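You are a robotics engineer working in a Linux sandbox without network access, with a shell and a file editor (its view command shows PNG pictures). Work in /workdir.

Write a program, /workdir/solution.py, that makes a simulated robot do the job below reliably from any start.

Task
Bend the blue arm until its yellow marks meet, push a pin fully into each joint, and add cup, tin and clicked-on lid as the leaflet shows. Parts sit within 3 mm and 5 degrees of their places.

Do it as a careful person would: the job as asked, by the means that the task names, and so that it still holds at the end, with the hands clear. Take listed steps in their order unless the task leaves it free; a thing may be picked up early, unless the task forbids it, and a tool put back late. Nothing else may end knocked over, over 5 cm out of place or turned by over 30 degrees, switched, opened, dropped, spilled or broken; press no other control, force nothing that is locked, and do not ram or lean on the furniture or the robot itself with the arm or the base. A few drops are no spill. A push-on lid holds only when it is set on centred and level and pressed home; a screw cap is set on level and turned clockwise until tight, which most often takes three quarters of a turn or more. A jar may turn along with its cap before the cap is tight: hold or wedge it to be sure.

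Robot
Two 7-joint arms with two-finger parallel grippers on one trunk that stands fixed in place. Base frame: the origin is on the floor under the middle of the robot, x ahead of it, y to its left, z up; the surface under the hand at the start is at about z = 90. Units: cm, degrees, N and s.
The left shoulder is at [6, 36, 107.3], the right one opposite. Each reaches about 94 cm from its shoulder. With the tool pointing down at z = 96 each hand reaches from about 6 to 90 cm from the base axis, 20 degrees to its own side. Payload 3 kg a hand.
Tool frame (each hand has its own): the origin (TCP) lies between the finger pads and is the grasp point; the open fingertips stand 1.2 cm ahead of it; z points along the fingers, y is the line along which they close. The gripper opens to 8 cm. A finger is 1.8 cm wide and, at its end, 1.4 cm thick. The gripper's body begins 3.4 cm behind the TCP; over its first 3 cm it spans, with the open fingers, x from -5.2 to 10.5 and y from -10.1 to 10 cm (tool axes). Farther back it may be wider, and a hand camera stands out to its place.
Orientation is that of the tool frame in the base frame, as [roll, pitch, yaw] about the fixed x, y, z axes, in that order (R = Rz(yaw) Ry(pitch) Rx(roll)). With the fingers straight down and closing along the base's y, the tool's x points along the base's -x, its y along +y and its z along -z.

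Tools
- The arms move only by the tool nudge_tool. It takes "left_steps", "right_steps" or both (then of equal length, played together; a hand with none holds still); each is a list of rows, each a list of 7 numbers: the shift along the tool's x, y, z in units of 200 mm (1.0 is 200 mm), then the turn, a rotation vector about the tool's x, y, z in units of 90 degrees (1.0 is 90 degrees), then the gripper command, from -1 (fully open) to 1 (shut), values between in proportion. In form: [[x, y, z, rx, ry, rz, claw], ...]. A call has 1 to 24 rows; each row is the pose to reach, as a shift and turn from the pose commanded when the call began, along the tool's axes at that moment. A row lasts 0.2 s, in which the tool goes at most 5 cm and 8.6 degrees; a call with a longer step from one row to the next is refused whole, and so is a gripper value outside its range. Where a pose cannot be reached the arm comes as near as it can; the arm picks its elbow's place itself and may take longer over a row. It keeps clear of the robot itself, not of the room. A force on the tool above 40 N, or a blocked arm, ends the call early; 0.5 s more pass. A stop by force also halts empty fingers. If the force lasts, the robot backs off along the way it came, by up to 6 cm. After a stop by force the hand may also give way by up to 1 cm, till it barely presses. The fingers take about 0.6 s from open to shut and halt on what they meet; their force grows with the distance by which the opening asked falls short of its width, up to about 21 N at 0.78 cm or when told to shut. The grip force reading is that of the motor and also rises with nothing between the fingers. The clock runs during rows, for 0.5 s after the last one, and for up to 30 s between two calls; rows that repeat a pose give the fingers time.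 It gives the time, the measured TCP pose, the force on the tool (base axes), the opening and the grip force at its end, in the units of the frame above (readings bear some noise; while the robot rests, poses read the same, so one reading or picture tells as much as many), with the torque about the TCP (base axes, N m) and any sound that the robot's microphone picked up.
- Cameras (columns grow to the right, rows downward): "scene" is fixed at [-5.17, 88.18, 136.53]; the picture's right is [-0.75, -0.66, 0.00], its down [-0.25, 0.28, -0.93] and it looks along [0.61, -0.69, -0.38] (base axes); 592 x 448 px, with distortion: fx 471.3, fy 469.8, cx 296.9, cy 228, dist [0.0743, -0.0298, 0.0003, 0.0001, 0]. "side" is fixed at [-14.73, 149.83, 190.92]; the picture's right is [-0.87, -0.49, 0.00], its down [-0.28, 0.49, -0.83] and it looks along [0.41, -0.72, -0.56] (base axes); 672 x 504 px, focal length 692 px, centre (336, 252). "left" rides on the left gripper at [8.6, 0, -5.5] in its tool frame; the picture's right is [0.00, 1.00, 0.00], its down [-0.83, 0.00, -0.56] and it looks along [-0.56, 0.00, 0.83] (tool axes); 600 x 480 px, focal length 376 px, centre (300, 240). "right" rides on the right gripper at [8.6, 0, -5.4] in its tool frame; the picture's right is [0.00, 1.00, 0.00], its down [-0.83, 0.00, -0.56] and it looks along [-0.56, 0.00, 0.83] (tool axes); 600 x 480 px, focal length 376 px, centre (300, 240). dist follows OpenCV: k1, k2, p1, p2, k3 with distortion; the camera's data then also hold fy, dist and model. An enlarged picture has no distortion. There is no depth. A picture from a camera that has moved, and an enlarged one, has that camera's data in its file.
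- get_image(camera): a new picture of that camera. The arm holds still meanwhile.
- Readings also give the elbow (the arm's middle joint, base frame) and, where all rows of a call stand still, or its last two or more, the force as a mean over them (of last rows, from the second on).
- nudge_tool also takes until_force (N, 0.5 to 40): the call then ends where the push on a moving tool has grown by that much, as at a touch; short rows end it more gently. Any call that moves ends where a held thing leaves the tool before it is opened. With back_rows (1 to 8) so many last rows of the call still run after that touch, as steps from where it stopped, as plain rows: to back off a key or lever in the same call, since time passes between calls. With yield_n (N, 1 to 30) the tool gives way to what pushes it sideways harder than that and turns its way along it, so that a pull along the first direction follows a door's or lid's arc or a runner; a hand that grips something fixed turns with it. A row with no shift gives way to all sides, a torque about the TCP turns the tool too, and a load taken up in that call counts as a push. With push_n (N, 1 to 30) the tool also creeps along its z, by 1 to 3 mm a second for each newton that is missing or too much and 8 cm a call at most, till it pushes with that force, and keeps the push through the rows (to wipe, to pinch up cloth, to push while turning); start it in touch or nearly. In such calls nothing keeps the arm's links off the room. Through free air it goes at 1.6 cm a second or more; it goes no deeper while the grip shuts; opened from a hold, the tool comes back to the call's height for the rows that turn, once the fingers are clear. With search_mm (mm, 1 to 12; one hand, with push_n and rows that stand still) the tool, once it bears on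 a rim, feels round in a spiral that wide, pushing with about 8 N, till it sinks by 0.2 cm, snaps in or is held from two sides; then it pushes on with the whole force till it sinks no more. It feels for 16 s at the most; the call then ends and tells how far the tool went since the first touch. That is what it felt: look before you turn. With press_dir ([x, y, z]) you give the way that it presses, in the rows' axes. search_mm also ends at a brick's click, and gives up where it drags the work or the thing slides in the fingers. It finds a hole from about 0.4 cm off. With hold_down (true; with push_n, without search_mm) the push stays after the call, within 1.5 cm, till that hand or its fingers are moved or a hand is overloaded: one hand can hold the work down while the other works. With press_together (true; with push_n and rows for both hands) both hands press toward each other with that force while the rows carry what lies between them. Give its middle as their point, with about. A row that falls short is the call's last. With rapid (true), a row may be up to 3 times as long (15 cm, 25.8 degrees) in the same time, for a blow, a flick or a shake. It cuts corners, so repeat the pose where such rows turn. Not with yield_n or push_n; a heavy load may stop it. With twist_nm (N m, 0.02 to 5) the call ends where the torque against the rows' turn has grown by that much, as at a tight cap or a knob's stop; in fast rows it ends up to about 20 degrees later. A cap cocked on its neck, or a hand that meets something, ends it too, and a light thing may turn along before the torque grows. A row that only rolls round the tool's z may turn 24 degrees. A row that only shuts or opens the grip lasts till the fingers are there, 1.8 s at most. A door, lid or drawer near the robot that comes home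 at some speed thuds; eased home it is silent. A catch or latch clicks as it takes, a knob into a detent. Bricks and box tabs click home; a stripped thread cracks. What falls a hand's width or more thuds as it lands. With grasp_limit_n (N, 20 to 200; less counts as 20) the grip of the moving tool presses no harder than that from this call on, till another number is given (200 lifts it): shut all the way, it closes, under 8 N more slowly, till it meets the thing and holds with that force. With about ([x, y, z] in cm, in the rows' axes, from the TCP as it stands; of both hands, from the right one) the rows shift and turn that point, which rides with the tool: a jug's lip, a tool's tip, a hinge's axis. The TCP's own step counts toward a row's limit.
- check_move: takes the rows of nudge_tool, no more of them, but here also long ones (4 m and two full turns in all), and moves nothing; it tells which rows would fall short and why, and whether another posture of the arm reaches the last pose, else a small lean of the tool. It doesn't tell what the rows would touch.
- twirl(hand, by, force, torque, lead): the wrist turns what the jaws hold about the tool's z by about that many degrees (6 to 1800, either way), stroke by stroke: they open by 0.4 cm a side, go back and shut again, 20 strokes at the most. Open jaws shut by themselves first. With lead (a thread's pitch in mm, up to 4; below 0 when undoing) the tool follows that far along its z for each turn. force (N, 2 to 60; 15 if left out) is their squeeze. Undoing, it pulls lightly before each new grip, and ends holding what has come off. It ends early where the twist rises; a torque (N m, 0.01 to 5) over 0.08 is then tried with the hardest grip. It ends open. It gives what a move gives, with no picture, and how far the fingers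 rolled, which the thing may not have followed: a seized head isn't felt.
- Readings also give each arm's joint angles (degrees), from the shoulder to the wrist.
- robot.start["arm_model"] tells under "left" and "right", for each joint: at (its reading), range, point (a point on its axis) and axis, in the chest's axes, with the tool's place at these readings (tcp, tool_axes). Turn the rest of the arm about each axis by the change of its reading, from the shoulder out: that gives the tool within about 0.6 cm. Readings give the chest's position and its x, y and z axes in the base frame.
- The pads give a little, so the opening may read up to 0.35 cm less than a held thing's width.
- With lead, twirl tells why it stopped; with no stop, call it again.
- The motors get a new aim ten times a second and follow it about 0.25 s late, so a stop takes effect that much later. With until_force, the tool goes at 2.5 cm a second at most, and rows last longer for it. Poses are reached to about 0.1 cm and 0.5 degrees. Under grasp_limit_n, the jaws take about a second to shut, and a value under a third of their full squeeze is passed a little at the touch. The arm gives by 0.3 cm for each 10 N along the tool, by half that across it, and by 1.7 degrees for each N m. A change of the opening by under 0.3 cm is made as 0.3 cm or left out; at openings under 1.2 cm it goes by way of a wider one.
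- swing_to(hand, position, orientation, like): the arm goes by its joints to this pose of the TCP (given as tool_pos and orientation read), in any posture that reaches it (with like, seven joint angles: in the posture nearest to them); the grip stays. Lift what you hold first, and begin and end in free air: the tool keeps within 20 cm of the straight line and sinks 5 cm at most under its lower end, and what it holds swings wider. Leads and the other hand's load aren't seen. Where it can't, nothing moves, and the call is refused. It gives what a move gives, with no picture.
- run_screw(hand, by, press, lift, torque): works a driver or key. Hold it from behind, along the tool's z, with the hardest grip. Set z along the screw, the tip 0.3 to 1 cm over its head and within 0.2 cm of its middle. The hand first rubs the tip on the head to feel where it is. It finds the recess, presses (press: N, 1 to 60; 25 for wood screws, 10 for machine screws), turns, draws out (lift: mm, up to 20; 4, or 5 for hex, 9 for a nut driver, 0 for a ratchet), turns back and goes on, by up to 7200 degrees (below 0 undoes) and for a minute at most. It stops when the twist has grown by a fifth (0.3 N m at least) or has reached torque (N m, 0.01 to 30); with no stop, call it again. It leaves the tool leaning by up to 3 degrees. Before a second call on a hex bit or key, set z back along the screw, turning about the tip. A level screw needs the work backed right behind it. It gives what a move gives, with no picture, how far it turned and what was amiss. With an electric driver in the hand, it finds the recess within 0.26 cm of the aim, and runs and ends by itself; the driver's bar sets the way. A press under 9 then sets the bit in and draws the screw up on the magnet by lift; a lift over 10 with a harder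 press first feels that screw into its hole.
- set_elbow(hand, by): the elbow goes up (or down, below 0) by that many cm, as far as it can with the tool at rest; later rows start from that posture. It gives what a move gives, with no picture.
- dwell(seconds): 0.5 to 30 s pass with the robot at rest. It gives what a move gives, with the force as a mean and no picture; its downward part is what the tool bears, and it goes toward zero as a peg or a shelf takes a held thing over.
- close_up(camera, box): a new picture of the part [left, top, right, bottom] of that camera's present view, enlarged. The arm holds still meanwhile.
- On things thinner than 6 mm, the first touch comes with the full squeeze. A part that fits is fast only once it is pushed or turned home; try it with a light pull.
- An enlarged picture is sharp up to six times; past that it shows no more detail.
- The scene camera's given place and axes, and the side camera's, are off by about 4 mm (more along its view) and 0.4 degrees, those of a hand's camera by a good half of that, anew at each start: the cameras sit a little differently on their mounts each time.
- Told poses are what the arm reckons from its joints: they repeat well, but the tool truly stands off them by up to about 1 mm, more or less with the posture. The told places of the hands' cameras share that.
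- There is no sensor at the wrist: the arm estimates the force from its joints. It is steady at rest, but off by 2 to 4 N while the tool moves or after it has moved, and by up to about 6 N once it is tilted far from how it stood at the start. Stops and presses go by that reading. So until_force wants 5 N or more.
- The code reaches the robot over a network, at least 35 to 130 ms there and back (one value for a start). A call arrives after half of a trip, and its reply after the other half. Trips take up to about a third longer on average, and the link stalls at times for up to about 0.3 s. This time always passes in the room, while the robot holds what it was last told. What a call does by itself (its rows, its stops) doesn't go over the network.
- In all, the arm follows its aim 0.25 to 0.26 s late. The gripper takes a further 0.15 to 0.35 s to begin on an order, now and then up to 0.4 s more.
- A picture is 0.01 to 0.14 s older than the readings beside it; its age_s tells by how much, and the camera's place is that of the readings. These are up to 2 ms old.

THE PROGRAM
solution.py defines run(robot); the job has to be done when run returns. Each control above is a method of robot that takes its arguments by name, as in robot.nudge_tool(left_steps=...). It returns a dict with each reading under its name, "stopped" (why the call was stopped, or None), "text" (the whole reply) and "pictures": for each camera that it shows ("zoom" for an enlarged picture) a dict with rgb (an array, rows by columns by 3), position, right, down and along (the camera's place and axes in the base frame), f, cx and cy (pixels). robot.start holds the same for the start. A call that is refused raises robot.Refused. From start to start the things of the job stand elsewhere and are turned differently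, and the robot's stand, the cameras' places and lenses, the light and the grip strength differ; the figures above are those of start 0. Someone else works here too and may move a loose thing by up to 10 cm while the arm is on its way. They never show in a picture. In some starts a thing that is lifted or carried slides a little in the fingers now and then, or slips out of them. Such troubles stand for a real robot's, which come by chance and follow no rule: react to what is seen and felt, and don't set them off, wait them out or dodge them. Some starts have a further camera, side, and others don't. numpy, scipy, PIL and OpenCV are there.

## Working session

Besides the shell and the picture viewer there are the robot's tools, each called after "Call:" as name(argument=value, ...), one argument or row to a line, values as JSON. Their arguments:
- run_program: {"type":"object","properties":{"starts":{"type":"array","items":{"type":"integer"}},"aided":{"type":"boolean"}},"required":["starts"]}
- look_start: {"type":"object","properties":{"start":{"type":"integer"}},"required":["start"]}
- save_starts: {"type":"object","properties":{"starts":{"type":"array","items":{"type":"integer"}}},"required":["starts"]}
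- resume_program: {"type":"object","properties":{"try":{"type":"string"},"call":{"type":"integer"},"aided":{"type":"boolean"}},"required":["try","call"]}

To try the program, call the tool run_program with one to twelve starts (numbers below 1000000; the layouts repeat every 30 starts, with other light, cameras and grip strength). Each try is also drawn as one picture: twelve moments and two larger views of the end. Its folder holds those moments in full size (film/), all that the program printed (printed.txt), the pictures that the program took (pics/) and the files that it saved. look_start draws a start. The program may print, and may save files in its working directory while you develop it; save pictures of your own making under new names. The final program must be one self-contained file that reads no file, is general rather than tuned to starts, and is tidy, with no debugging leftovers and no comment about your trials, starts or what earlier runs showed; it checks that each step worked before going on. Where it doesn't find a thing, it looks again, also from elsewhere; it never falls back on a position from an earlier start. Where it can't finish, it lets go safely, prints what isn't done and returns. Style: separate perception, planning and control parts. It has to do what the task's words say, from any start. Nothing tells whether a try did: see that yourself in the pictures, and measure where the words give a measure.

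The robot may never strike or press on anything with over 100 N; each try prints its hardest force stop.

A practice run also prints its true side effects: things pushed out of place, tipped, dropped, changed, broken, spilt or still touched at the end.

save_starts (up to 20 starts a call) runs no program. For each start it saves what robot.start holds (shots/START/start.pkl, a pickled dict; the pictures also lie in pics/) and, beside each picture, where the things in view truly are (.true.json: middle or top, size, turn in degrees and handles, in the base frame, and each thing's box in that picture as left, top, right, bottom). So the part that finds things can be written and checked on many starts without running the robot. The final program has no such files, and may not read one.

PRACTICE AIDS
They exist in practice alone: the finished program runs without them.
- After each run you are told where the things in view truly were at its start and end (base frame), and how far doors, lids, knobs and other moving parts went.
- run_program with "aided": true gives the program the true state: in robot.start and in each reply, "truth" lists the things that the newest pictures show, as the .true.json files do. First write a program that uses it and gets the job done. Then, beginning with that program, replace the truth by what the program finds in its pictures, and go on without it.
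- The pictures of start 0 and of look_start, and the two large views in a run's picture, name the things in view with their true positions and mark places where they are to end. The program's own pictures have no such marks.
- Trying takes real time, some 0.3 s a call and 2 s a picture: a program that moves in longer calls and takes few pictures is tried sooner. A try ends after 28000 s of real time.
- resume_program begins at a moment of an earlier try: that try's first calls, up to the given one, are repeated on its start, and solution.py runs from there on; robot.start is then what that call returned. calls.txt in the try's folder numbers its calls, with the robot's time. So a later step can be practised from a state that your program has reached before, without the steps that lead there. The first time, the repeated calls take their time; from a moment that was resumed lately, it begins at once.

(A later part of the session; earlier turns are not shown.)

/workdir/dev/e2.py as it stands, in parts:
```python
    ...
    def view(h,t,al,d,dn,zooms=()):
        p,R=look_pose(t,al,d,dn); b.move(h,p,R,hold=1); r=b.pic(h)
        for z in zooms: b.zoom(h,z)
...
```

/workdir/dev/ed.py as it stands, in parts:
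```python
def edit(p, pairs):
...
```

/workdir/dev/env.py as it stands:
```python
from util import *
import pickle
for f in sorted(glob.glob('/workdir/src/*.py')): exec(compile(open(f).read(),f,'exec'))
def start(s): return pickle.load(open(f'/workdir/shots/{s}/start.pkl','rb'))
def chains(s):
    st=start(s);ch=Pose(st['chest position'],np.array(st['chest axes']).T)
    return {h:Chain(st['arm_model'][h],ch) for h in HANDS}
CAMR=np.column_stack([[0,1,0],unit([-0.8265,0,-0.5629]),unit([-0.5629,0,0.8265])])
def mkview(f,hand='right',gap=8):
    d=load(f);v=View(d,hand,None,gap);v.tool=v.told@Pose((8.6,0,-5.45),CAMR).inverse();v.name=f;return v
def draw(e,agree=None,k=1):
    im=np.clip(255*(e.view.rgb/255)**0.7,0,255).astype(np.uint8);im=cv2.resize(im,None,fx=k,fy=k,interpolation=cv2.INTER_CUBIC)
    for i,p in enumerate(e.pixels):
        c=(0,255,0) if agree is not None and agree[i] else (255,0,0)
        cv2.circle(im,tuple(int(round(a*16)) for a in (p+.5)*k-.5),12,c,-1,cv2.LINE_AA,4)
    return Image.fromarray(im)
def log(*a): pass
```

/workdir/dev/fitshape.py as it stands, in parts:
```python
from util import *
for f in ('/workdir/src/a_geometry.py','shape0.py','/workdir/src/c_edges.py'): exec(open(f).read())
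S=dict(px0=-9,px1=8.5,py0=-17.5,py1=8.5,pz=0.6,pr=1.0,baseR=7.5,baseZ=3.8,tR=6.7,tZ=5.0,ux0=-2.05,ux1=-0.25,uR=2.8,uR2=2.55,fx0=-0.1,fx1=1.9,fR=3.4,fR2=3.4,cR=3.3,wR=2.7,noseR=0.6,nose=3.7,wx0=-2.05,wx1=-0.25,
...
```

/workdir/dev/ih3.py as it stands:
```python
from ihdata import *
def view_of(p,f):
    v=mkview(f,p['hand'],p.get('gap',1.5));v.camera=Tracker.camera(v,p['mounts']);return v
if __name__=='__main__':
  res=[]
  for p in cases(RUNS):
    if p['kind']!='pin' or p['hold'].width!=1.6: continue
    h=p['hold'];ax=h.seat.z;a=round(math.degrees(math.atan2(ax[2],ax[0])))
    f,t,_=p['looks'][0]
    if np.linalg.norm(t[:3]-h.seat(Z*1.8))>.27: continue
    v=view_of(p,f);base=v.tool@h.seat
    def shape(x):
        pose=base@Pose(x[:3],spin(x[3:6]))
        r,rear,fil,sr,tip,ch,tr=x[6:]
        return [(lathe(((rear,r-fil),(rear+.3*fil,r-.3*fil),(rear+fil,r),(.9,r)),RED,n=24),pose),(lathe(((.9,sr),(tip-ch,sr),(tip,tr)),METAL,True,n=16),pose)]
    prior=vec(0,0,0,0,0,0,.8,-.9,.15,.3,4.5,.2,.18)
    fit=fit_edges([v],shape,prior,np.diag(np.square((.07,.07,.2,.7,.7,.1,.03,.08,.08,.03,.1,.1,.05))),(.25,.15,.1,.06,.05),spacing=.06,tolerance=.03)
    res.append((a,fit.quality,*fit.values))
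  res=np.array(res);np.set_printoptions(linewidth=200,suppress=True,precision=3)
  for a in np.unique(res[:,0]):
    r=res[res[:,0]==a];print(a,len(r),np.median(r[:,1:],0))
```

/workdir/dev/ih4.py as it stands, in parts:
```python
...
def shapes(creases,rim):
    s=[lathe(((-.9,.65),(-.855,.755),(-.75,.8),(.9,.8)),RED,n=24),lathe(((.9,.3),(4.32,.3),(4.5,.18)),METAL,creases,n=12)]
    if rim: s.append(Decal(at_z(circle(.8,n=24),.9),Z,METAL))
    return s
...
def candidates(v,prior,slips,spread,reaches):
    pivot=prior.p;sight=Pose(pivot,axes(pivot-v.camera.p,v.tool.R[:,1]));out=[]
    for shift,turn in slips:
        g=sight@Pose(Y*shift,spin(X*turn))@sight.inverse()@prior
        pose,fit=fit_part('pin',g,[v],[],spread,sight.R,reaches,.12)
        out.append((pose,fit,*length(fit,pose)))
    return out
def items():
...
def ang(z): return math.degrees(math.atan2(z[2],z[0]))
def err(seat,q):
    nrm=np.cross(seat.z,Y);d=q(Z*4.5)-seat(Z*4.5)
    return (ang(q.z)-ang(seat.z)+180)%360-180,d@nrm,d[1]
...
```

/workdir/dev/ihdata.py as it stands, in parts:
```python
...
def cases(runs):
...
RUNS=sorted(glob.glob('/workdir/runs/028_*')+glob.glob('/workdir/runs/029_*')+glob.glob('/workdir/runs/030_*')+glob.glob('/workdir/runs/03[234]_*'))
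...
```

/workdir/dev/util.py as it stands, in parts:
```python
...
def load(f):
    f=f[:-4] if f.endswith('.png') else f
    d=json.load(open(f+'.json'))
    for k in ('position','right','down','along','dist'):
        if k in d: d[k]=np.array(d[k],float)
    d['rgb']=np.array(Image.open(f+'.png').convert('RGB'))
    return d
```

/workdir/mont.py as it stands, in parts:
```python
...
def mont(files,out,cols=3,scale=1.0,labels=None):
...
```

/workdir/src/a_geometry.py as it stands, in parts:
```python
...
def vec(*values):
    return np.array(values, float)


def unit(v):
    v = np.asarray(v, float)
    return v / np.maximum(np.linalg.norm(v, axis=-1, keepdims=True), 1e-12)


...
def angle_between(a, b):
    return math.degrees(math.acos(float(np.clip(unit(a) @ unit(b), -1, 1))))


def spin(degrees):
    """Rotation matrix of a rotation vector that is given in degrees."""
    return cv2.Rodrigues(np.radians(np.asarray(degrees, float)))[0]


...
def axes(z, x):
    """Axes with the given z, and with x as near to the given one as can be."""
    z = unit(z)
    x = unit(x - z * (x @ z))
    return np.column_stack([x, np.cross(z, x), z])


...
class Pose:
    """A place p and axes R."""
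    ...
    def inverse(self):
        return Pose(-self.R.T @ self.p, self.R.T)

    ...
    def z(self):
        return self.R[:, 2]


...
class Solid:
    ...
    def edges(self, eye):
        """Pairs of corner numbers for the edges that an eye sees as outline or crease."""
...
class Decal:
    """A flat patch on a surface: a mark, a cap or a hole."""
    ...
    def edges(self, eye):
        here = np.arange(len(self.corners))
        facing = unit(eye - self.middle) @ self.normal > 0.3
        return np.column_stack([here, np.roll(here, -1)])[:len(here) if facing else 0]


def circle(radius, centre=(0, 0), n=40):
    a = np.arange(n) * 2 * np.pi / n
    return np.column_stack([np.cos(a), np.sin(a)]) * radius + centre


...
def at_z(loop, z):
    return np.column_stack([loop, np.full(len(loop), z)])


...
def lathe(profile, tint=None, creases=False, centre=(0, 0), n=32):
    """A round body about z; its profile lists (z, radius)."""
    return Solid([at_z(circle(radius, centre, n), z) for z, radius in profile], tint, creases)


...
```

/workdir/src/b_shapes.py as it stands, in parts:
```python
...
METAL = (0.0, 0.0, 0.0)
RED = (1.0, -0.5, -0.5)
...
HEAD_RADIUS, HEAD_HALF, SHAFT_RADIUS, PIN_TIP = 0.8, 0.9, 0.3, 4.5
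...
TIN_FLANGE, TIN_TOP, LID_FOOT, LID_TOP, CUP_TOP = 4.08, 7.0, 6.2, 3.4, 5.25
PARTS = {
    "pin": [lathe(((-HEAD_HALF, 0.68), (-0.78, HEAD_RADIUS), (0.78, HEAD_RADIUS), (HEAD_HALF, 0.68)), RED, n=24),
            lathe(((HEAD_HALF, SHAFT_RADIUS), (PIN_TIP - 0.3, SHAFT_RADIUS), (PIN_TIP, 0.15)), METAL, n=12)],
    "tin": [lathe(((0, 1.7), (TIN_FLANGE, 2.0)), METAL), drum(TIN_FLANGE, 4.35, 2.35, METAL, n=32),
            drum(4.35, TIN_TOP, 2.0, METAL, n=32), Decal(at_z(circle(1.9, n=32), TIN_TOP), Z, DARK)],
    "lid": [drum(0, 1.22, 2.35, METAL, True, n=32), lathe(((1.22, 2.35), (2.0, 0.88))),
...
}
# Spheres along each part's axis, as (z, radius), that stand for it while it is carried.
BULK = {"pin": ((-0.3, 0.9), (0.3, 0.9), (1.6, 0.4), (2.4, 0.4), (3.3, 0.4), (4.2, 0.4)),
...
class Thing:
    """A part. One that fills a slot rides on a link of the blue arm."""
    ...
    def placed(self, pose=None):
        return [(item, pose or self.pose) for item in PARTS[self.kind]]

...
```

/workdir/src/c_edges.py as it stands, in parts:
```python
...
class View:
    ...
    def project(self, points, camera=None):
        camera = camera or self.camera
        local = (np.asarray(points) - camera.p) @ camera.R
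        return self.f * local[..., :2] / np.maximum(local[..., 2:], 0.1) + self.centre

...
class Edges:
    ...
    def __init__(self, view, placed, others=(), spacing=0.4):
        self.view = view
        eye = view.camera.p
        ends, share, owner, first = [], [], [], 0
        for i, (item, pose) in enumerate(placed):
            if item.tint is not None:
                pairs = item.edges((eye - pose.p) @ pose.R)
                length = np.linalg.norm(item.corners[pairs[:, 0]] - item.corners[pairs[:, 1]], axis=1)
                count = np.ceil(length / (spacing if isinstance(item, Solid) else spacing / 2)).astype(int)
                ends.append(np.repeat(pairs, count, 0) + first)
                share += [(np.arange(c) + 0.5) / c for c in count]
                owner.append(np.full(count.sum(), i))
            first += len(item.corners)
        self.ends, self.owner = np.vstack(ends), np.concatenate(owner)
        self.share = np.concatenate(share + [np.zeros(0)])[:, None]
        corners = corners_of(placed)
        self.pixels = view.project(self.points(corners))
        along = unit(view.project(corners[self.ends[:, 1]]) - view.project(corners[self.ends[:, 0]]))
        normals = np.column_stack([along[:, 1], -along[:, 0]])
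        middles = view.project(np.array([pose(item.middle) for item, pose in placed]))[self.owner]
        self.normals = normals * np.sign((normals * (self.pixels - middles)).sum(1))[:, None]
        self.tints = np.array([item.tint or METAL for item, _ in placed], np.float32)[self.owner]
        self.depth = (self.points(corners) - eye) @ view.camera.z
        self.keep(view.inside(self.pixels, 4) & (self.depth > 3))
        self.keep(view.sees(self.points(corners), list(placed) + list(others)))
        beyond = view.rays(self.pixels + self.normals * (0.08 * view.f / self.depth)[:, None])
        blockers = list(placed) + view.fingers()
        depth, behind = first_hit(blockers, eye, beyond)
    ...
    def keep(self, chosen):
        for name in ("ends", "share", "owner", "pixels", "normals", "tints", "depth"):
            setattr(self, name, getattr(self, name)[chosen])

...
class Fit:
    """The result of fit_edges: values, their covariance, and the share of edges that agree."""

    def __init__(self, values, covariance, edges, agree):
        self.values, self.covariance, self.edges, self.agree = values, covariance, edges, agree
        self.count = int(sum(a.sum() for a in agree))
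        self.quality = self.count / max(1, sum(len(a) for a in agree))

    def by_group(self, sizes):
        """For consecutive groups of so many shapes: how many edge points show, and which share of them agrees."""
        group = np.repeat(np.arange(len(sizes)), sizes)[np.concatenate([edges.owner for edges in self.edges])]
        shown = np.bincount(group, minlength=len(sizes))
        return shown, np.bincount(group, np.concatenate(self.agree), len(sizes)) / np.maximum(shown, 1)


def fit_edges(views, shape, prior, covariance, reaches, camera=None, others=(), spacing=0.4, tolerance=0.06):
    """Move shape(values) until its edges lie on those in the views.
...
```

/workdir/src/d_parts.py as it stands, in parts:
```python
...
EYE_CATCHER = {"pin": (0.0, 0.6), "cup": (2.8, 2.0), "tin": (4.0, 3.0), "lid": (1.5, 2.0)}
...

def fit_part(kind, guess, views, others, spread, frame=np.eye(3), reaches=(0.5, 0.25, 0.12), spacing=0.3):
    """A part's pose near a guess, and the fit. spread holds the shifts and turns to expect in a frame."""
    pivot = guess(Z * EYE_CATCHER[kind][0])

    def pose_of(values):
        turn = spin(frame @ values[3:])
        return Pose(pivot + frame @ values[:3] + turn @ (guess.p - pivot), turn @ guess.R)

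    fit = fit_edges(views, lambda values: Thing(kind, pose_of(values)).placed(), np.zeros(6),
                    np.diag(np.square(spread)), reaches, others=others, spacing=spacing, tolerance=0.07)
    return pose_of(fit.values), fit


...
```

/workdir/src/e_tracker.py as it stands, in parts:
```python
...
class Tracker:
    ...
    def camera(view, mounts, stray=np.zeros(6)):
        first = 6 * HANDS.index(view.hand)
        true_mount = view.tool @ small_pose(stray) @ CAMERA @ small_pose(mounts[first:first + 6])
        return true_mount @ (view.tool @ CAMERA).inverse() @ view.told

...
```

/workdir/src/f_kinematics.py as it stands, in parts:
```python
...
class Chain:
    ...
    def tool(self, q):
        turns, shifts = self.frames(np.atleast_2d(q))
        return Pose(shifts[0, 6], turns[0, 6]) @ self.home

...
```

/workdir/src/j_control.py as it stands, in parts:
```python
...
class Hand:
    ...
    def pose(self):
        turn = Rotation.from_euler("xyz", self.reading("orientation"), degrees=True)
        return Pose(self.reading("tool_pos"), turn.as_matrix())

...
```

```bash
cd /workdir/dev; cat > ih5.py <<'EOF'
from ih4 import *
I=items();np.set_printoptions(linewidth=200,suppress=True,precision=2)
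rng=np.random.default_rng(int(sys.argv[1]))
I=[i for k,i in enumerate(I) if round(ang(i[2].z))%360 not in (165,180) or k%5==0]
I+=I[-2:]*3
PARTS['pin']=shapes(True,True)
slips=sorted(itertools.product((0,-.25,.25,-.5,.5),(0,-10,10,-20,20,-30,30)),key=lambda s:abs(s[0])*30+abs(s[1]))
out=[]
for p,f,seat in I:
  for kind in ('none','shift','turn'):
    v=view_of(p,f)
    a=rng.uniform(0,2*np.pi);m=rng.uniform(.2,.5) if kind=='shift' else rng.uniform(0,.15)*(kind=='turn');t=rng.choice([-1,1])*rng.uniform(6,28) if kind=='turn' else 0
    prior=Pose(seat.p+m*vec(np.cos(a),0,np.sin(a)),spin(Y*t)@seat.R)
    t0=time.process_time()
    c=candidates(v,v.tool@prior,slips,(.05,.3,float(sys.argv[2]),8,1,1),(.2,.12,.08,.06))
    out.append((round(ang(seat.z))%360,kind,f,time.process_time()-t0,[(*err(seat,v.tool.inverse()@pose),fit.quality,fit.count,a,b) for pose,fit,a,b in c]))
pickle.dump(out,open(f'/tmp/ih_{sys.argv[1]}_{sys.argv[2]}.pkl','wb'))
EOF
export OMP_NUM_THREADS=1 OPENBLAS_NUM_THREADS=1; (python3 ih5.py 0 0.003 & python3 ih5.py 0 0.12; wait); cat > ih6.py <<'EOF'
import pickle,numpy as np,glob
for fn in sorted(glob.glob('/tmp/ih_*.pkl')):
  D=pickle.load(open(fn,'rb'));print(fn,len(D),np.mean([d[3] for d in D]))
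  def sel(c,name,share):
    c=np.array(c)
    s={'cq':c[:,3]*c[:,4],'lq':c[:,5]*c[:,3],'q':c[:,3],'ll':c[:,5]**2/c[:,6],'l-':2*c[:,5]-c[:,6]}[name]
    return c[np.flatnonzero(s>=share*s.max())[0]]
  for name in ('cq','lq','q','ll','l-'):
    for share in (.85,.93,.97,1):
      txt=f'{name} {share} '
      for kind in ('none','shift','turn'):
        R=np.array([sel(d[4],name,share) for d in D if d[1]==kind])
        txt+=' | %s %.1f/%.1f tip %.2f/%.2f >.3:%d q%.2f'%(kind,np.sqrt((R[:,0]**2).mean()),abs(R[:,0]).max(),np.sqrt((R[:,1]**2).mean()),abs(R[:,1]).max(),(abs(R[:,1])>.3).sum(),R[:,3].min())
      print(txt)
EOF
python3 ih6.py
```

```text
/tmp/ih_0_0.003.pkl 195 2.013926590215384
cq 0.85  | none 0.7/1.6 tip 0.07/0.22 >.3:0 q0.93 | shift 2.5/7.8 tip 0.20/0.47 >.3:10 q0.80 | turn 5.4/25.6 tip 0.42/2.23 >.3:7 q0.74
cq 0.93  | none 1.5/11.1 tip 0.13/0.87 >.3:1 q0.93 | shift 2.5/9.1 tip 0.21/0.64 >.3:10 q0.80 | turn 7.8/57.7 tip 0.49/3.52 >.3:2 q0.89
cq 0.97  | none 2.5/16.1 tip 0.22/1.43 >.3:2 q0.93 | shift 3.7/18.5 tip 0.26/1.00 >.3:13 q0.80 | turn 7.9/57.7 tip 0.50/3.52 >.3:3 q0.89
cq 1  | none 2.5/16.1 tip 0.22/1.43 >.3:2 q0.93 | shift 4.1/18.5 tip 0.32/1.45 >.3:13 q0.81 | turn 7.2/57.7 tip 0.45/3.52 >.3:1 q0.89
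lq 0.85  | none 0.7/1.6 tip 0.07/0.22 >.3:0 q0.93 | shift 2.4/7.8 tip 0.21/0.47 >.3:11 q0.80 | turn 3.3/24.0 tip 0.24/1.68 >.3:4 q0.89
lq 0.93  | none 0.7/1.6 tip 0.07/0.22 >.3:0 q0.93 | shift 2.5/9.1 tip 0.21/0.64 >.3:10 q0.80 | turn 0.8/1.9 tip 0.09/0.28 >.3:0 q0.93
lq 0.97  | none 1.5/11.1 tip 0.13/0.87 >.3:1 q0.93 | shift 2.5/9.1 tip 0.21/0.64 >.3:11 q0.81 | turn 0.8/2.8 tip 0.09/0.28 >.3:0 q0.93
lq 1  | none 1.6/11.1 tip 0.13/0.87 >.3:1 q0.93 | shift 2.6/9.1 tip 0.23/0.72 >.3:11 q0.81 | turn 0.9/2.8 tip 0.09/0.28 >.3:0 q0.93
q 0.85  | none 0.7/1.6 tip 0.07/0.22 >.3:0 q0.93 | shift 2.7/7.8 tip 0.20/0.49 >.3:10 q0.78 | turn 9.0/29.4 tip 0.70/2.23 >.3:19 q0.82
q 0.93  | none 0.7/1.6 tip 0.07/0.22 >.3:0 q0.93 | shift 2.3/7.8 tip 0.20/0.47 >.3:11 q0.80 | turn 4.5/25.6 tip 0.37/2.23 >.3:4 q0.89
q 0.97  | none 0.7/1.6 tip 0.07/0.22 >.3:0 q0.93 | shift 4.6/31.7 tip 0.33/2.14 >.3:10 q0.86 | turn 1.0/4.6 tip 0.09/0.28 >.3:0 q0.93
q 1  | none 0.7/1.6 tip 0.07/0.22 >.3:0 q0.93 | shift 5.5/31.7 tip 0.40/2.14 >.3:14 q0.86 | turn 1.0/4.6 tip 0.10/0.28 >.3:0 q0.93
ll 0.85  | none 0.7/1.6 tip 0.07/0.22 >.3:0 q0.93 | shift 2.4/7.8 tip 0.21/0.47 >.3:12 q0.80 | turn 2.1/13.0 tip 0.19/1.15 >.3:4 q0.82
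ll 0.93  | none 0.7/1.6 tip 0.07/0.22 >.3:0 q0.93 | shift 2.5/9.1 tip 0.21/0.64 >.3:11 q0.81 | turn 0.8/1.9 tip 0.09/0.28 >.3:0 q0.93
ll 0.97  | none 0.7/1.6 tip 0.07/0.22 >.3:0 q0.93 | shift 2.4/9.1 tip 0.21/0.64 >.3:11 q0.81 | turn 0.8/2.8 tip 0.09/0.28 >.3:0 q0.93
ll 1  | none 1.6/11.1 tip 0.13/0.87 >.3:1 q0.93 | shift 2.6/9.1 tip 0.23/0.72 >.3:11 q0.81 | turn 0.9/2.8 tip 0.09/0.28 >.3:0 q0.93
l- 0.85  | none 0.7/1.6 tip 0.07/0.22 >.3:0 q0.93 | shift 2.4/7.8 tip 0.21/0.47 >.3:12 q0.80 | turn 2.1/13.0 tip 0.19/1.15 >.3:4 q0.82
l- 0.93  | none 0.7/1.6 tip 0.07/0.22 >.3:0 q0.93 | shift 2.5/9.1 tip 0.21/0.64 >.3:11 q0.81 | turn 0.8/1.9 tip 0.09/0.28 >.3:0 q0.93
l- 0.97  | none 0.7/1.6 tip 0.07/0.22 >.3:0 q0.93 | shift 2.8/11.3 tip 0.23/0.74 >.3:12 q0.81 | turn 0.8/2.8 tip 0.09/0.28 >.3:0 q0.93
l- 1  | none 1.6/11.1 tip 0.13/0.87 >.3:1 q0.93 | shift 2.6/9.1 tip 0.23/0.72 >.3:11 q0.81 | turn 0.9/2.8 tip 0.09/0.28 >.3:0 q0.93
/tmp/ih_0_0.12.pkl 195 1.9570848647846164
cq 0.85  | none 0.8/3.7 tip 0.08/0.28 >.3:0 q0.93 | shift 1.8/9.5 tip 0.13/0.60 >.3:2 q0.92 | turn 5.6/26.0 tip 0.42/2.25 >.3:9 q0.74
cq 0.93  | none 2.1/15.5 tip 0.18/1.29 >.3:1 q0.93 | shift 2.1/9.5 tip 0.14/0.60 >.3:3 q0.93 | turn 4.2/23.9 tip 0.31/1.64 >.3:6 q0.89
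cq 0.97  | none 2.9/15.5 tip 0.24/1.29 >.3:3 q0.93 | shift 2.2/9.5 tip 0.14/0.60 >.3:3 q0.93 | turn 7.8/57.9 tip 0.50/3.51 >.3:6 q0.88
cq 1  | none 2.9/15.5 tip 0.24/1.29 >.3:4 q0.93 | shift 2.4/11.7 tip 0.15/0.73 >.3:4 q0.93 | turn 7.8/57.9 tip 0.50/3.51 >.3:6 q0.88
lq 0.85  | none 0.6/1.6 tip 0.07/0.22 >.3:0 q0.93 | shift 2.0/9.5 tip 0.15/0.60 >.3:3 q0.92 | turn 2.1/7.4 tip 0.16/0.53 >.3:6 q0.92
lq 0.93  | none 0.8/3.7 tip 0.08/0.28 >.3:0 q0.93 | shift 2.1/9.5 tip 0.14/0.60 >.3:3 q0.93 | turn 1.7/6.6 tip 0.12/0.43 >.3:3 q0.93
lq 0.97  | none 0.8/3.7 tip 0.08/0.28 >.3:0 q0.93 | shift 2.0/9.5 tip 0.13/0.60 >.3:2 q0.93 | turn 1.7/6.6 tip 0.12/0.43 >.3:3 q0.93
lq 1  | none 2.4/15.5 tip 0.19/1.29 >.3:3 q0.93 | shift 2.4/11.7 tip 0.15/0.73 >.3:4 q0.93 | turn 2.5/14.9 tip 0.19/1.25 >.3:4 q0.93
q 0.85  | none 0.6/1.6 tip 0.07/0.22 >.3:0 q0.93 | shift 2.1/8.3 tip 0.18/0.82 >.3:4 q0.85 | turn 11.2/42.2 tip 0.88/3.13 >.3:25 q0.81
q 0.93  | none 0.6/1.6 tip 0.07/0.22 >.3:0 q0.93 | shift 1.7/8.3 tip 0.13/0.56 >.3:2 q0.93 | turn 5.9/28.9 tip 0.50/2.74 >.3:7 q0.89
q 0.97  | none 0.6/1.6 tip 0.07/0.22 >.3:0 q0.93 | shift 1.1/4.2 tip 0.09/0.20 >.3:0 q0.93 | turn 1.3/6.6 tip 0.10/0.40 >.3:1 q0.93
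q 1  | none 0.7/1.6 tip 0.07/0.22 >.3:0 q0.93 | shift 1.1/4.2 tip 0.09/0.21 >.3:0 q0.93 | turn 0.7/1.8 tip 0.07/0.24 >.3:0 q0.93
ll 0.85  | none 0.6/1.6 tip 0.07/0.22 >.3:0 q0.93 | shift 2.2/9.5 tip 0.18/0.82 >.3:4 q0.90 | turn 2.5/10.0 tip 0.19/0.89 >.3:7 q0.89
ll 0.93  | none 0.8/3.7 tip 0.08/0.28 >.3:0 q0.93 | shift 2.1/9.5 tip 0.14/0.60 >.3:3 q0.93 | turn 1.9/6.6 tip 0.13/0.50 >.3:4 q0.93
ll 0.97  | none 1.0/5.7 tip 0.09/0.36 >.3:1 q0.93 | shift 2.0/9.5 tip 0.13/0.60 >.3:2 q0.93 | turn 1.7/6.6 tip 0.12/0.43 >.3:3 q0.93
ll 1  | none 2.4/15.5 tip 0.19/1.29 >.3:3 q0.93 | shift 2.4/11.7 tip 0.15/0.73 >.3:4 q0.93 | turn 2.5/14.9 tip 0.19/1.25 >.3:4 q0.93
l- 0.85  | none 0.6/1.6 tip 0.07/0.22 >.3:0 q0.93 | shift 2.0/9.5 tip 0.17/0.82 >.3:3 q0.90 | turn 2.5/10.0 tip 0.19/0.89 >.3:7 q0.89
l- 0.93  | none 0.8/3.7 tip 0.08/0.28 >.3:0 q0.93 | shift 2.1/9.5 tip 0.14/0.60 >.3:3 q0.93 | turn 1.9/6.6 tip 0.13/0.50 >.3:4 q0.93
l- 0.97  | none 0.8/3.7 tip 0.08/0.28 >.3:0 q0.93 | shift 2.0/9.5 tip 0.13/0.60 >.3:2 q0.93 | turn 1.7/6.6 tip 0.12/0.43 >.3:3 q0.93
l- 1  | none 2.4/15.5 tip 0.19/1.29 >.3:3 q0.93 | shift 2.4/11.7 tip 0.15/0.73 >.3:4 q0.93 | turn 2.5/14.9 tip 0.19/1.25 >.3:4 q0.93
```

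```bash
cd /workdir/dev; export OMP_NUM_THREADS=1 OPENBLAS_NUM_THREADS=1; rm /tmp/ih_0_0.003.pkl; (python3 ih5.py 1 0.12 & python3 ih5.py 2 0.12; wait); cat > ih6.py <<'EOF'
import pickle,numpy as np,glob
D=sum([pickle.load(open(fn,'rb')) for fn in sorted(glob.glob('/tmp/ih_*_0.12.pkl'))],[])
def sel(c,k,share):
    c=np.array(c)
    s=c[:,5]*c[:,3]**k if k<99 else c[:,3]
    return c[np.flatnonzero(s>=share*s.max())[0]]
for k in (2,3,5,8,99):
    for share in (.8,.9,.95,.98,1):
      txt=f'{k} {share} '
      for kind in ('none','shift','turn'):
        R=np.array([sel(d[4],k,share) for d in D if d[1]==kind])
        txt+=' | %s %.1f/%.1f tip %.2f/%.2f >.3:%d q%.2f'%(kind,np.sqrt((R[:,0]**2).mean()),abs(R[:,0]).max(),np.sqrt((R[:,1]**2).mean()),abs(R[:,1]).max(),(abs(R[:,1])>.3).sum(),R[:,3].min())
      print(txt)
EOF
python3 ih6.py
```

```text
2 0.8  | none 0.6/1.6 tip 0.07/0.22 >.3:0 q0.93 | shift 1.8/11.6 tip 0.12/0.72 >.3:3 q0.87 | turn 2.6/15.5 tip 0.20/1.30 >.3:17 q0.91
2 0.9  | none 0.8/3.7 tip 0.08/0.28 >.3:0 q0.93 | shift 1.8/10.4 tip 0.12/0.61 >.3:4 q0.87 | turn 1.8/15.5 tip 0.14/1.30 >.3:5 q0.93
2 0.95  | none 0.8/3.7 tip 0.08/0.28 >.3:0 q0.93 | shift 1.8/10.4 tip 0.11/0.61 >.3:3 q0.87 | turn 1.8/15.5 tip 0.14/1.30 >.3:5 q0.93
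2 0.98  | none 0.8/3.7 tip 0.08/0.28 >.3:0 q0.93 | shift 1.9/10.4 tip 0.12/0.61 >.3:5 q0.87 | turn 1.5/8.8 tip 0.10/0.57 >.3:4 q0.93
2 1  | none 1.3/8.9 tip 0.10/0.58 >.3:3 q0.93 | shift 2.1/11.7 tip 0.12/0.73 >.3:6 q0.87 | turn 1.3/8.8 tip 0.09/0.57 >.3:2 q0.93
3 0.8  | none 0.6/1.6 tip 0.07/0.22 >.3:0 q0.93 | shift 1.4/6.5 tip 0.09/0.43 >.3:1 q0.87 | turn 1.8/15.5 tip 0.15/1.30 >.3:9 q0.93
3 0.9  | none 0.8/3.7 tip 0.08/0.28 >.3:0 q0.93 | shift 1.7/10.4 tip 0.11/0.61 >.3:2 q0.87 | turn 1.8/15.5 tip 0.14/1.30 >.3:4 q0.93
3 0.95  | none 0.8/3.7 tip 0.08/0.28 >.3:0 q0.93 | shift 1.8/10.4 tip 0.11/0.61 >.3:3 q0.87 | turn 1.3/8.8 tip 0.10/0.57 >.3:3 q0.93
3 0.98  | none 0.8/3.7 tip 0.08/0.28 >.3:0 q0.93 | shift 1.9/10.4 tip 0.12/0.61 >.3:5 q0.87 | turn 1.3/8.8 tip 0.10/0.57 >.3:3 q0.93
3 1  | none 1.3/8.9 tip 0.10/0.58 >.3:3 q0.93 | shift 2.0/11.7 tip 0.12/0.73 >.3:6 q0.87 | turn 1.2/8.8 tip 0.09/0.57 >.3:2 q0.93
5 0.8  | none 0.6/1.6 tip 0.07/0.22 >.3:0 q0.93 | shift 1.4/6.5 tip 0.09/0.29 >.3:0 q0.87 | turn 1.6/15.5 tip 0.13/1.30 >.3:3 q0.93
5 0.9  | none 0.8/3.7 tip 0.08/0.28 >.3:0 q0.93 | shift 1.6/10.4 tip 0.10/0.61 >.3:2 q0.87 | turn 1.3/8.8 tip 0.09/0.57 >.3:2 q0.93
5 0.95  | none 0.8/3.7 tip 0.08/0.28 >.3:0 q0.93 | shift 1.6/10.4 tip 0.11/0.61 >.3:3 q0.87 | turn 1.1/8.8 tip 0.09/0.57 >.3:2 q0.93
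5 0.98  | none 0.8/3.7 tip 0.08/0.28 >.3:0 q0.93 | shift 1.8/10.4 tip 0.11/0.61 >.3:4 q0.87 | turn 1.1/8.8 tip 0.09/0.57 >.3:3 q0.93
5 1  | none 1.3/8.9 tip 0.10/0.58 >.3:3 q0.93 | shift 1.9/11.7 tip 0.12/0.73 >.3:4 q0.87 | turn 1.0/8.8 tip 0.08/0.57 >.3:2 q0.93
8 0.8  | none 0.6/1.6 tip 0.07/0.22 >.3:0 q0.93 | shift 1.3/6.5 tip 0.08/0.22 >.3:0 q0.87 | turn 1.1/6.6 tip 0.08/0.40 >.3:1 q0.93
8 0.9  | none 0.8/3.7 tip 0.08/0.28 >.3:0 q0.93 | shift 1.6/10.4 tip 0.10/0.61 >.3:2 q0.87 | turn 0.9/8.8 tip 0.08/0.57 >.3:1 q0.93
8 0.95  | none 0.8/3.7 tip 0.08/0.28 >.3:0 q0.93 | shift 1.6/10.4 tip 0.11/0.61 >.3:3 q0.87 | turn 1.0/8.8 tip 0.08/0.57 >.3:2 q0.93
8 0.98  | none 0.8/3.7 tip 0.08/0.28 >.3:0 q0.93 | shift 1.7/10.4 tip 0.11/0.61 >.3:3 q0.87 | turn 1.1/8.8 tip 0.09/0.57 >.3:3 q0.93
8 1  | none 1.3/8.9 tip 0.10/0.58 >.3:3 q0.93 | shift 1.8/11.7 tip 0.11/0.73 >.3:3 q0.87 | turn 1.0/8.8 tip 0.08/0.57 >.3:2 q0.93
99 0.8  | none 0.6/1.6 tip 0.07/0.22 >.3:0 q0.93 | shift 2.4/12.7 tip 0.17/0.82 >.3:10 q0.79 | turn 12.0/42.2 tip 0.91/3.32 >.3:72 q0.78
99 0.9  | none 0.6/1.6 tip 0.07/0.22 >.3:0 q0.93 | shift 2.1/11.6 tip 0.15/0.76 >.3:8 q0.87 | turn 6.8/42.2 tip 0.51/3.13 >.3:39 q0.88
99 0.95  | none 0.6/1.6 tip 0.07/0.22 >.3:0 q0.93 | shift 1.4/6.5 tip 0.09/0.29 >.3:0 q0.87 | turn 3.3/28.9 tip 0.29/2.74 >.3:6 q0.92
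99 0.98  | none 0.6/1.6 tip 0.07/0.22 >.3:0 q0.93 | shift 1.2/6.5 tip 0.08/0.22 >.3:0 q0.87 | turn 0.8/3.5 tip 0.08/0.25 >.3:0 q0.93
99 1  | none 0.7/1.6 tip 0.07/0.22 >.3:0 q0.93 | shift 1.3/6.5 tip 0.09/0.40 >.3:1 q0.87 | turn 0.7/3.5 tip 0.07/0.24 >.3:0 q0.93
```

```bash
cd /workdir/dev; sed -i 's/s=c\[:,5\]\*c\[:,3\]\*\*k if k<99 else c\[:,3\]/s=c[:,4]*c[:,3]**k/; s/for k in (2,3,5,8,99)/for k in (5,8,12,20)/; s/for share in (.8,.9,.95,.98,1)/for share in (.6,.7,.8,.9)/' ih6.py; python3 ih6.py; python3 - <<'EOF'
import pickle,numpy as np,glob
D=sum([pickle.load(open(fn,'rb')) for fn in sorted(glob.glob('/tmp/ih_*_0.12.pkl'))],[])
# margin: best quality among good candidates vs best among bad ones
M=[]
for d in D:
    c=np.array(d[4]);good=abs(c[:,1])<.35;bad=abs(c[:,1])>.8
    if good.any() and bad.any():
        g=c[good][c[good,3].argmax()];b=c[bad][c[bad,3].argmax()]
        M.append((g[3]-b[3],d[0],d[1],g[3],g[4],g[5],b[0],b[3],b[4],b[5]))
for m in sorted(M)[:14]: print([round(float(x),2) if not isinstance(x,str) else x for x in m])
EOF
```

```text
5 0.6  | none 0.6/1.6 tip 0.07/0.22 >.3:0 q0.93 | shift 2.0/11.6 tip 0.14/0.76 >.3:6 q0.87 | turn 3.8/26.0 tip 0.30/2.25 >.3:19 q0.88
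5 0.7  | none 0.6/1.6 tip 0.07/0.22 >.3:0 q0.93 | shift 1.4/6.5 tip 0.09/0.43 >.3:1 q0.87 | turn 3.1/26.0 tip 0.25/2.25 >.3:12 q0.89
5 0.8  | none 0.6/1.6 tip 0.07/0.22 >.3:0 q0.93 | shift 1.6/9.5 tip 0.10/0.60 >.3:2 q0.87 | turn 1.8/15.5 tip 0.14/1.30 >.3:4 q0.93
5 0.9  | none 0.8/3.7 tip 0.08/0.28 >.3:0 q0.93 | shift 1.6/10.4 tip 0.10/0.61 >.3:2 q0.87 | turn 1.2/8.8 tip 0.09/0.57 >.3:2 q0.93
8 0.6  | none 0.6/1.6 tip 0.07/0.22 >.3:0 q0.93 | shift 1.4/6.5 tip 0.09/0.43 >.3:1 q0.87 | turn 3.1/26.0 tip 0.25/2.25 >.3:11 q0.89
8 0.7  | none 0.6/1.6 tip 0.07/0.22 >.3:0 q0.93 | shift 1.4/6.5 tip 0.09/0.29 >.3:0 q0.87 | turn 1.6/15.5 tip 0.13/1.30 >.3:3 q0.93
8 0.8  | none 0.6/1.6 tip 0.07/0.22 >.3:0 q0.93 | shift 1.5/9.5 tip 0.10/0.60 >.3:2 q0.87 | turn 1.3/11.7 tip 0.10/0.75 >.3:2 q0.93
8 0.9  | none 0.8/3.7 tip 0.08/0.28 >.3:0 q0.93 | shift 1.6/10.4 tip 0.10/0.61 >.3:2 q0.87 | turn 1.2/8.8 tip 0.09/0.57 >.3:2 q0.93
12 0.6  | none 0.6/1.6 tip 0.07/0.22 >.3:0 q0.93 | shift 1.4/6.5 tip 0.09/0.29 >.3:0 q0.87 | turn 1.5/15.5 tip 0.13/1.30 >.3:2 q0.93
12 0.7  | none 0.6/1.6 tip 0.07/0.22 >.3:0 q0.93 | shift 1.3/6.5 tip 0.08/0.22 >.3:0 q0.87 | turn 1.1/6.6 tip 0.08/0.40 >.3:1 q0.93
12 0.8  | none 0.6/1.6 tip 0.07/0.22 >.3:0 q0.93 | shift 1.4/9.5 tip 0.10/0.60 >.3:2 q0.87 | turn 1.1/6.6 tip 0.08/0.40 >.3:1 q0.93
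12 0.9  | none 0.8/3.7 tip 0.08/0.28 >.3:0 q0.93 | shift 1.6/10.4 tip 0.10/0.61 >.3:2 q0.87 | turn 0.9/8.8 tip 0.08/0.57 >.3:1 q0.93
20 0.6  | none 0.6/1.6 tip 0.07/0.22 >.3:0 q0.93 | shift 1.3/6.5 tip 0.08/0.22 >.3:0 q0.87 | turn 1.1/6.6 tip 0.08/0.40 >.3:1 q0.93
20 0.7  | none 0.6/1.6 tip 0.07/0.22 >.3:0 q0.93 | shift 1.2/6.5 tip 0.08/0.22 >.3:0 q0.87 | turn 0.8/3.5 tip 0.07/0.24 >.3:0 q0.93
20 0.8  | none 0.6/1.6 tip 0.07/0.22 >.3:0 q0.93 | shift 1.5/9.5 tip 0.10/0.60 >.3:2 q0.87 | turn 0.7/3.9 tip 0.07/0.26 >.3:0 q0.93
20 0.9  | none 0.8/3.7 tip 0.08/0.28 >.3:0 q0.93 | shift 1.6/10.4 tip 0.11/0.61 >.3:3 q0.87 | turn 0.9/8.8 tip 0.08/0.57 >.3:1 q0.93
[0.0, 165.0, 'none', 1.0, 62.0, 5.09, -8.13, 1.0, 32.0, 3.35]
[0.0, 165.0, 'none', 1.0, 62.0, 5.09, -8.13, 1.0, 32.0, 3.35]
[0.0, 165.0, 'none', 1.0, 62.0, 5.09, -8.13, 1.0, 32.0, 3.35]
[0.0, 165.0, 'shift', 1.0, 56.0, 4.69, -8.18, 1.0, 32.0, 3.35]
[0.0, 165.0, 'shift', 1.0, 60.0, 4.95, -17.18, 1.0, 46.0, 3.52]
[0.0, 165.0, 'shift', 1.0, 65.0, 5.13, -15.24, 1.0, 31.0, 3.25]
[0.0, 165.0, 'turn', 1.0, 63.0, 5.2, -38.29, 1.0, 32.0, 3.33]
[0.01, 165.0, 'shift', 0.98, 65.0, 5.43, -36.26, 0.98, 48.0, 4.41]
[0.01, 165.0, 'turn', 0.98, 60.0, 4.87, -36.74, 0.98, 44.0, 4.14]
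[0.01, 15.0, 'turn', 0.99, 179.0, 13.57, -45.51, 0.98, 203.0, 9.63]
[0.03, 15.0, 'turn', 0.99, 179.0, 13.57, -10.47, 0.96, 182.0, 13.18]
[0.03, 165.0, 'none', 1.0, 67.0, 5.72, -16.6, 0.97, 31.0, 3.29]
[0.03, 165.0, 'none', 1.0, 67.0, 5.72, -16.6, 0.97, 31.0, 3.29]
[0.03, 165.0, 'none', 1.0, 67.0, 5.72, -16.6, 0.97, 31.0, 3.29]
```

```bash
cd /workdir/dev; grep -n "def in_hand" -A18 ../src/e_tracker.py; python3 - <<'EOF'
from ed import edit
edit('b_shapes.py', [
 (('PARTS = {\n', '    "tin": [lathe(((0, 1.7)'), '''PIN_HEAD = lathe(((-HEAD_HALF, 0.65), (-0.855, 0.755), (-0.75, HEAD_RADIUS), (HEAD_HALF, HEAD_RADIUS)), RED, n=24)
SHAFT_PROFILE = ((HEAD_HALF, SHAFT_RADIUS), (PIN_TIP - 0.18, SHAFT_RADIUS), (PIN_TIP, 0.18))
PARTS = {
    "pin": [PIN_HEAD, lathe(SHAFT_PROFILE, METAL, n=12)],
'''),
 ('''# Spheres along each part's axis''', '''# From close by the rims of a pin's head and tip show too, and tell how it is tilted.
CLOSE_PARTS = dict(PARTS, pin=[PIN_HEAD, lathe(SHAFT_PROFILE, METAL, True, n=12),
                               Decal(at_z(circle(HEAD_RADIUS, n=24), HEAD_HALF), Z, METAL)])
# Spheres along each part's axis'''),
])
edit('c_edges.py', [
 ('ends, share, owner, first = [], [], [], 0', 'ends, share, pieces, owner, first = [], [], [], [], 0'),
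 ('''                owner.append(np.full(count.sum(), i))
''', '''                pieces.append(np.repeat(count, count))
                owner.append(np.full(count.sum(), i))
'''),
 ('''        along = unit(view.project(corners[self.ends[:, 1]]) - view.project(corners[self.ends[:, 0]]))
        normals = np.column_stack([along[:, 1], -along[:, 0]])
''', '''        along = view.project(corners[self.ends[:, 1]]) - view.project(corners[self.ends[:, 0]])
        self.lengths = np.linalg.norm(along, axis=1) / np.concatenate(pieces)
        normals = unit(np.column_stack([along[:, 1], -along[:, 0]]))
'''),
 ('("ends", "share", "owner", "pixels",', '("ends", "share", "owner", "pixels", "lengths",'),
 ('''"""The result of fit_edges: values, their covariance, and the share of edges that agree."""''',
  '''"""The result of fit_edges: values, their covariance, and the number, length and share of edges that agree."""'''),
 ('''        self.count = int(sum(a.sum() for a in agree))
''', '''        self.count = int(sum(a.sum() for a in agree))
        self.length = sum(e.lengths[a].sum() for e, a in zip(edges, agree))
'''),
])
edit('d_parts.py', [
 ('''def fit_part(kind, guess, views, others, spread, frame=np.eye(3), reaches=(0.5, 0.25, 0.12), spacing=0.3):
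''', '''def fit_part(kind, guess, views, others, spread, frame=np.eye(3), reaches=(0.5, 0.25, 0.12), close=False, spacing=0.3):
'''),
 ('''    fit = fit_edges(views, lambda values: Thing(kind, pose_of(values)).placed(), np.zeros(6),
                    np.diag(np.square(spread)), reaches, others=others, spacing=spacing, tolerance=0.07)
''', '''    def shape(values):
        return list(zip((CLOSE_PARTS if close else PARTS)[kind], itertools.repeat(pose_of(values))))

    fit = fit_edges(views, shape, np.zeros(6), np.diag(np.square(spread)), reaches,
                    others=others, spacing=spacing, tolerance=0.07)
'''),
])
EOF
cat > ih7.py <<'EOF'
from ih3 import *
import time
def select(kind,v,prior,slips,spread,reaches,mode):
    pivot=prior(Z*EYE_CATCHER[kind][0]);sight=Pose(pivot,axes(pivot-v.camera.p,v.tool.R[:,1]))
    fits=[fit_part(kind,sight@Pose(Y*s,spin(X*t))@sight.inverse()@prior,[v],[],spread,sight.R,reaches,True,.12) for s,t in slips]
    sc=np.array([f.count*f.quality if mode=='old' else f.length*f.quality**8 for _,f in fits])
    return fits[np.flatnonzero(sc>=(.85 if mode=='old' else .8)*sc.max())[0]]
OLD=[*itertools.product((0,-.5,.5),(0,-12,12)),*itertools.product((0,),(-25,25,-38,38))]
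NEW=sorted(itertools.product((0,-.25,.25,-.5,.5),(0,-10,10,-20,20,-30,30)),key=lambda s:abs(s[0])*30+abs(s[1]))
def ang(z): return math.degrees(math.atan2(z[2],z[0]))
mode=sys.argv[1];rng=np.random.default_rng(0)
MID={"tin":3.5,"lid":1.7,"cup":2.6}
for kind in ('tin','lid','cup'):
    R=[];t0=time.process_time()
    for p in cases(RUNS):
        if p['kind']!=kind: continue
        seat=p['hold'].seat;f,t,_=p['looks'][min(1,len(p['looks'])-1)]
        if t is None: continue
        for k in range(3):
            v=view_of(p,f)
            a=rng.uniform(0,2*np.pi);m=(0,rng.uniform(.2,.5),rng.uniform(0,.15))[k];turn=rng.choice([-1,1])*rng.uniform(5,20)*(k==2)
            prior=Pose(m*vec(np.cos(a),0,np.sin(a)))@Pose(Z*.6,spin(Y*turn))@Pose(-Z*.6)@seat
            D={"cup":.04,"tin":.3,"lid":.3}[kind]
            if mode=='old': pose,fit=select(kind,v,v.tool@prior,OLD,(.05,.4,D,8,1,1),(.5,.25,.12,.08),mode)
            else: pose,fit=select(kind,v,v.tool@prior,NEW,(.05,.3,D,8,1,1),(.2,.12,.08,.06),mode)
            q=v.tool.inverse()@pose;d=q(Z*MID[kind])-t[:3]
            R.append((k,angle_between(pose.z,Z)-t[4],np.hypot(d@np.cross(seat.z,Y),d[1]),d@seat.z,fit.quality))
    R=np.array(R)
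    print(mode,kind,len(R),'%.1fs'%((time.process_time()-t0)/len(R)),' | '.join('tilt %.1f/%.1f lat %.2f/%.2f ax %.2f/%.2f q%.2f'%(*[x for c in (1,2,3) for x in (np.sqrt((r[:,c]**2).mean()),abs(r[:,c]).max())],r[:,4].min()) for k in range(3) for r in [R[R[:,0]==k]]),flush=True)
EOF
export OMP_NUM_THREADS=1 OPENBLAS_NUM_THREADS=1; (python3 ih7.py old & python3 ih7.py new; wait)
```

```text
199:    def in_hand(self, thing, view):
200-        """The pose of a held part, which may have slid or turned between the fingers."""
201-        pivot = thing.pose(Z * EYE_CATCHER[thing.kind][0])
202-        sight = Pose(pivot, axes(pivot - view.camera.p, view.tool.R[:, 1]))
203-        slips = [*itertools.product((0, -0.5, 0.5), (0, -12, 12)), *itertools.product((0,), (-25, 25, -38, 38))]
204-        guesses = [sight @ Pose(Y * shift, spin(X * turn)) @ sight.inverse() @ thing.pose for shift, turn in slips]
205-        spread = (0.05, 0.4, DEPTH_SPREAD[thing.kind], 8, 1, 1)
206-        others = self.scene.solids([thing])
207-        fits = [fit_part(thing.kind, guess, [view], others, spread, sight.R, (0.5, 0.25, 0.12, 0.08), 0.12)
208-                for guess in guesses]
209-        best = max(fit.count * fit.quality for _, fit in fits)
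210-        pose, fit = next(pair for pair in fits if pair[1].count * pair[1].quality >= 0.85 * best)
211-        self.last=fit  # dev
212-        return pose if fit.quality > TRUSTED and fit.count > 25 else None
old tin 54 1.0s tilt 0.5/1.5 lat 0.10/0.17 ax 0.16/0.30 q0.87 | tilt 0.4/1.1 lat 0.10/0.15 ax 0.16/0.30 q0.87 | tilt 3.2/13.3 lat 0.21/0.80 ax 0.16/0.30 q0.87
old lid 54 0.8s tilt 0.7/1.9 lat 0.09/0.18 ax 0.06/0.14 q0.90 | tilt 0.7/1.9 lat 0.09/0.18 ax 0.06/0.14 q0.90 | tilt 0.7/1.8 lat 0.09/0.18 ax 0.06/0.14 q0.90
old cup 60 0.7s tilt 0.8/1.4 lat 0.10/0.19 ax 0.12/0.22 q0.81 | tilt 2.4/9.0 lat 0.21/0.49 ax 0.12/0.22 q0.75 | tilt 6.7/24.8 lat 0.30/0.58 ax 0.18/0.30 q0.56
new tin 54 2.8s tilt 0.4/1.0 lat 0.10/0.15 ax 0.16/0.30 q0.90 | tilt 0.4/1.0 lat 0.10/0.15 ax 0.16/0.29 q0.89 | tilt 3.1/13.3 lat 0.21/0.79 ax 0.16/0.30 q0.89
new lid 54 2.4s tilt 0.7/1.9 lat 0.09/0.18 ax 0.06/0.14 q0.90 | tilt 0.7/1.9 lat 0.09/0.18 ax 0.06/0.14 q0.90 | tilt 0.7/1.9 lat 0.09/0.18 ax 0.06/0.14 q0.90
new cup 60 2.3s tilt 2.3/9.9 lat 0.15/0.47 ax 0.12/0.22 q0.79 | tilt 2.8/9.6 lat 0.22/0.51 ax 0.12/0.22 q0.78 | tilt 3.5/8.6 lat 0.29/0.65 ax 0.18/0.31 q0.68
```

```bash
cd /workdir/dev; cat > ih8.py <<'EOF'
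from ih3 import *
ims=[];lab=[]
for p in cases(RUNS):
    if p['kind']!='cup': continue
    f=p['looks'][min(1,len(p['looks'])-1)][0];v=view_of(p,f);seat=p['hold'].seat
    pose,fit=fit_part('cup',v.tool@seat,[v],[],(.05,.05,.05,1,1,1),reaches=(.2,.1),spacing=.2)
    ims.append(draw(fit.edges[0],fit.agree[0]));lab.append('%d %.2f '%(math.degrees(math.atan2(seat.z[2],seat.z[0])),fit.quality)+f[-28:])
mont(ims[:16],'/tmp/m.png',4,0.62,labels=lab)
EOF
python3 ih8.py
```

```text
(no output)
```

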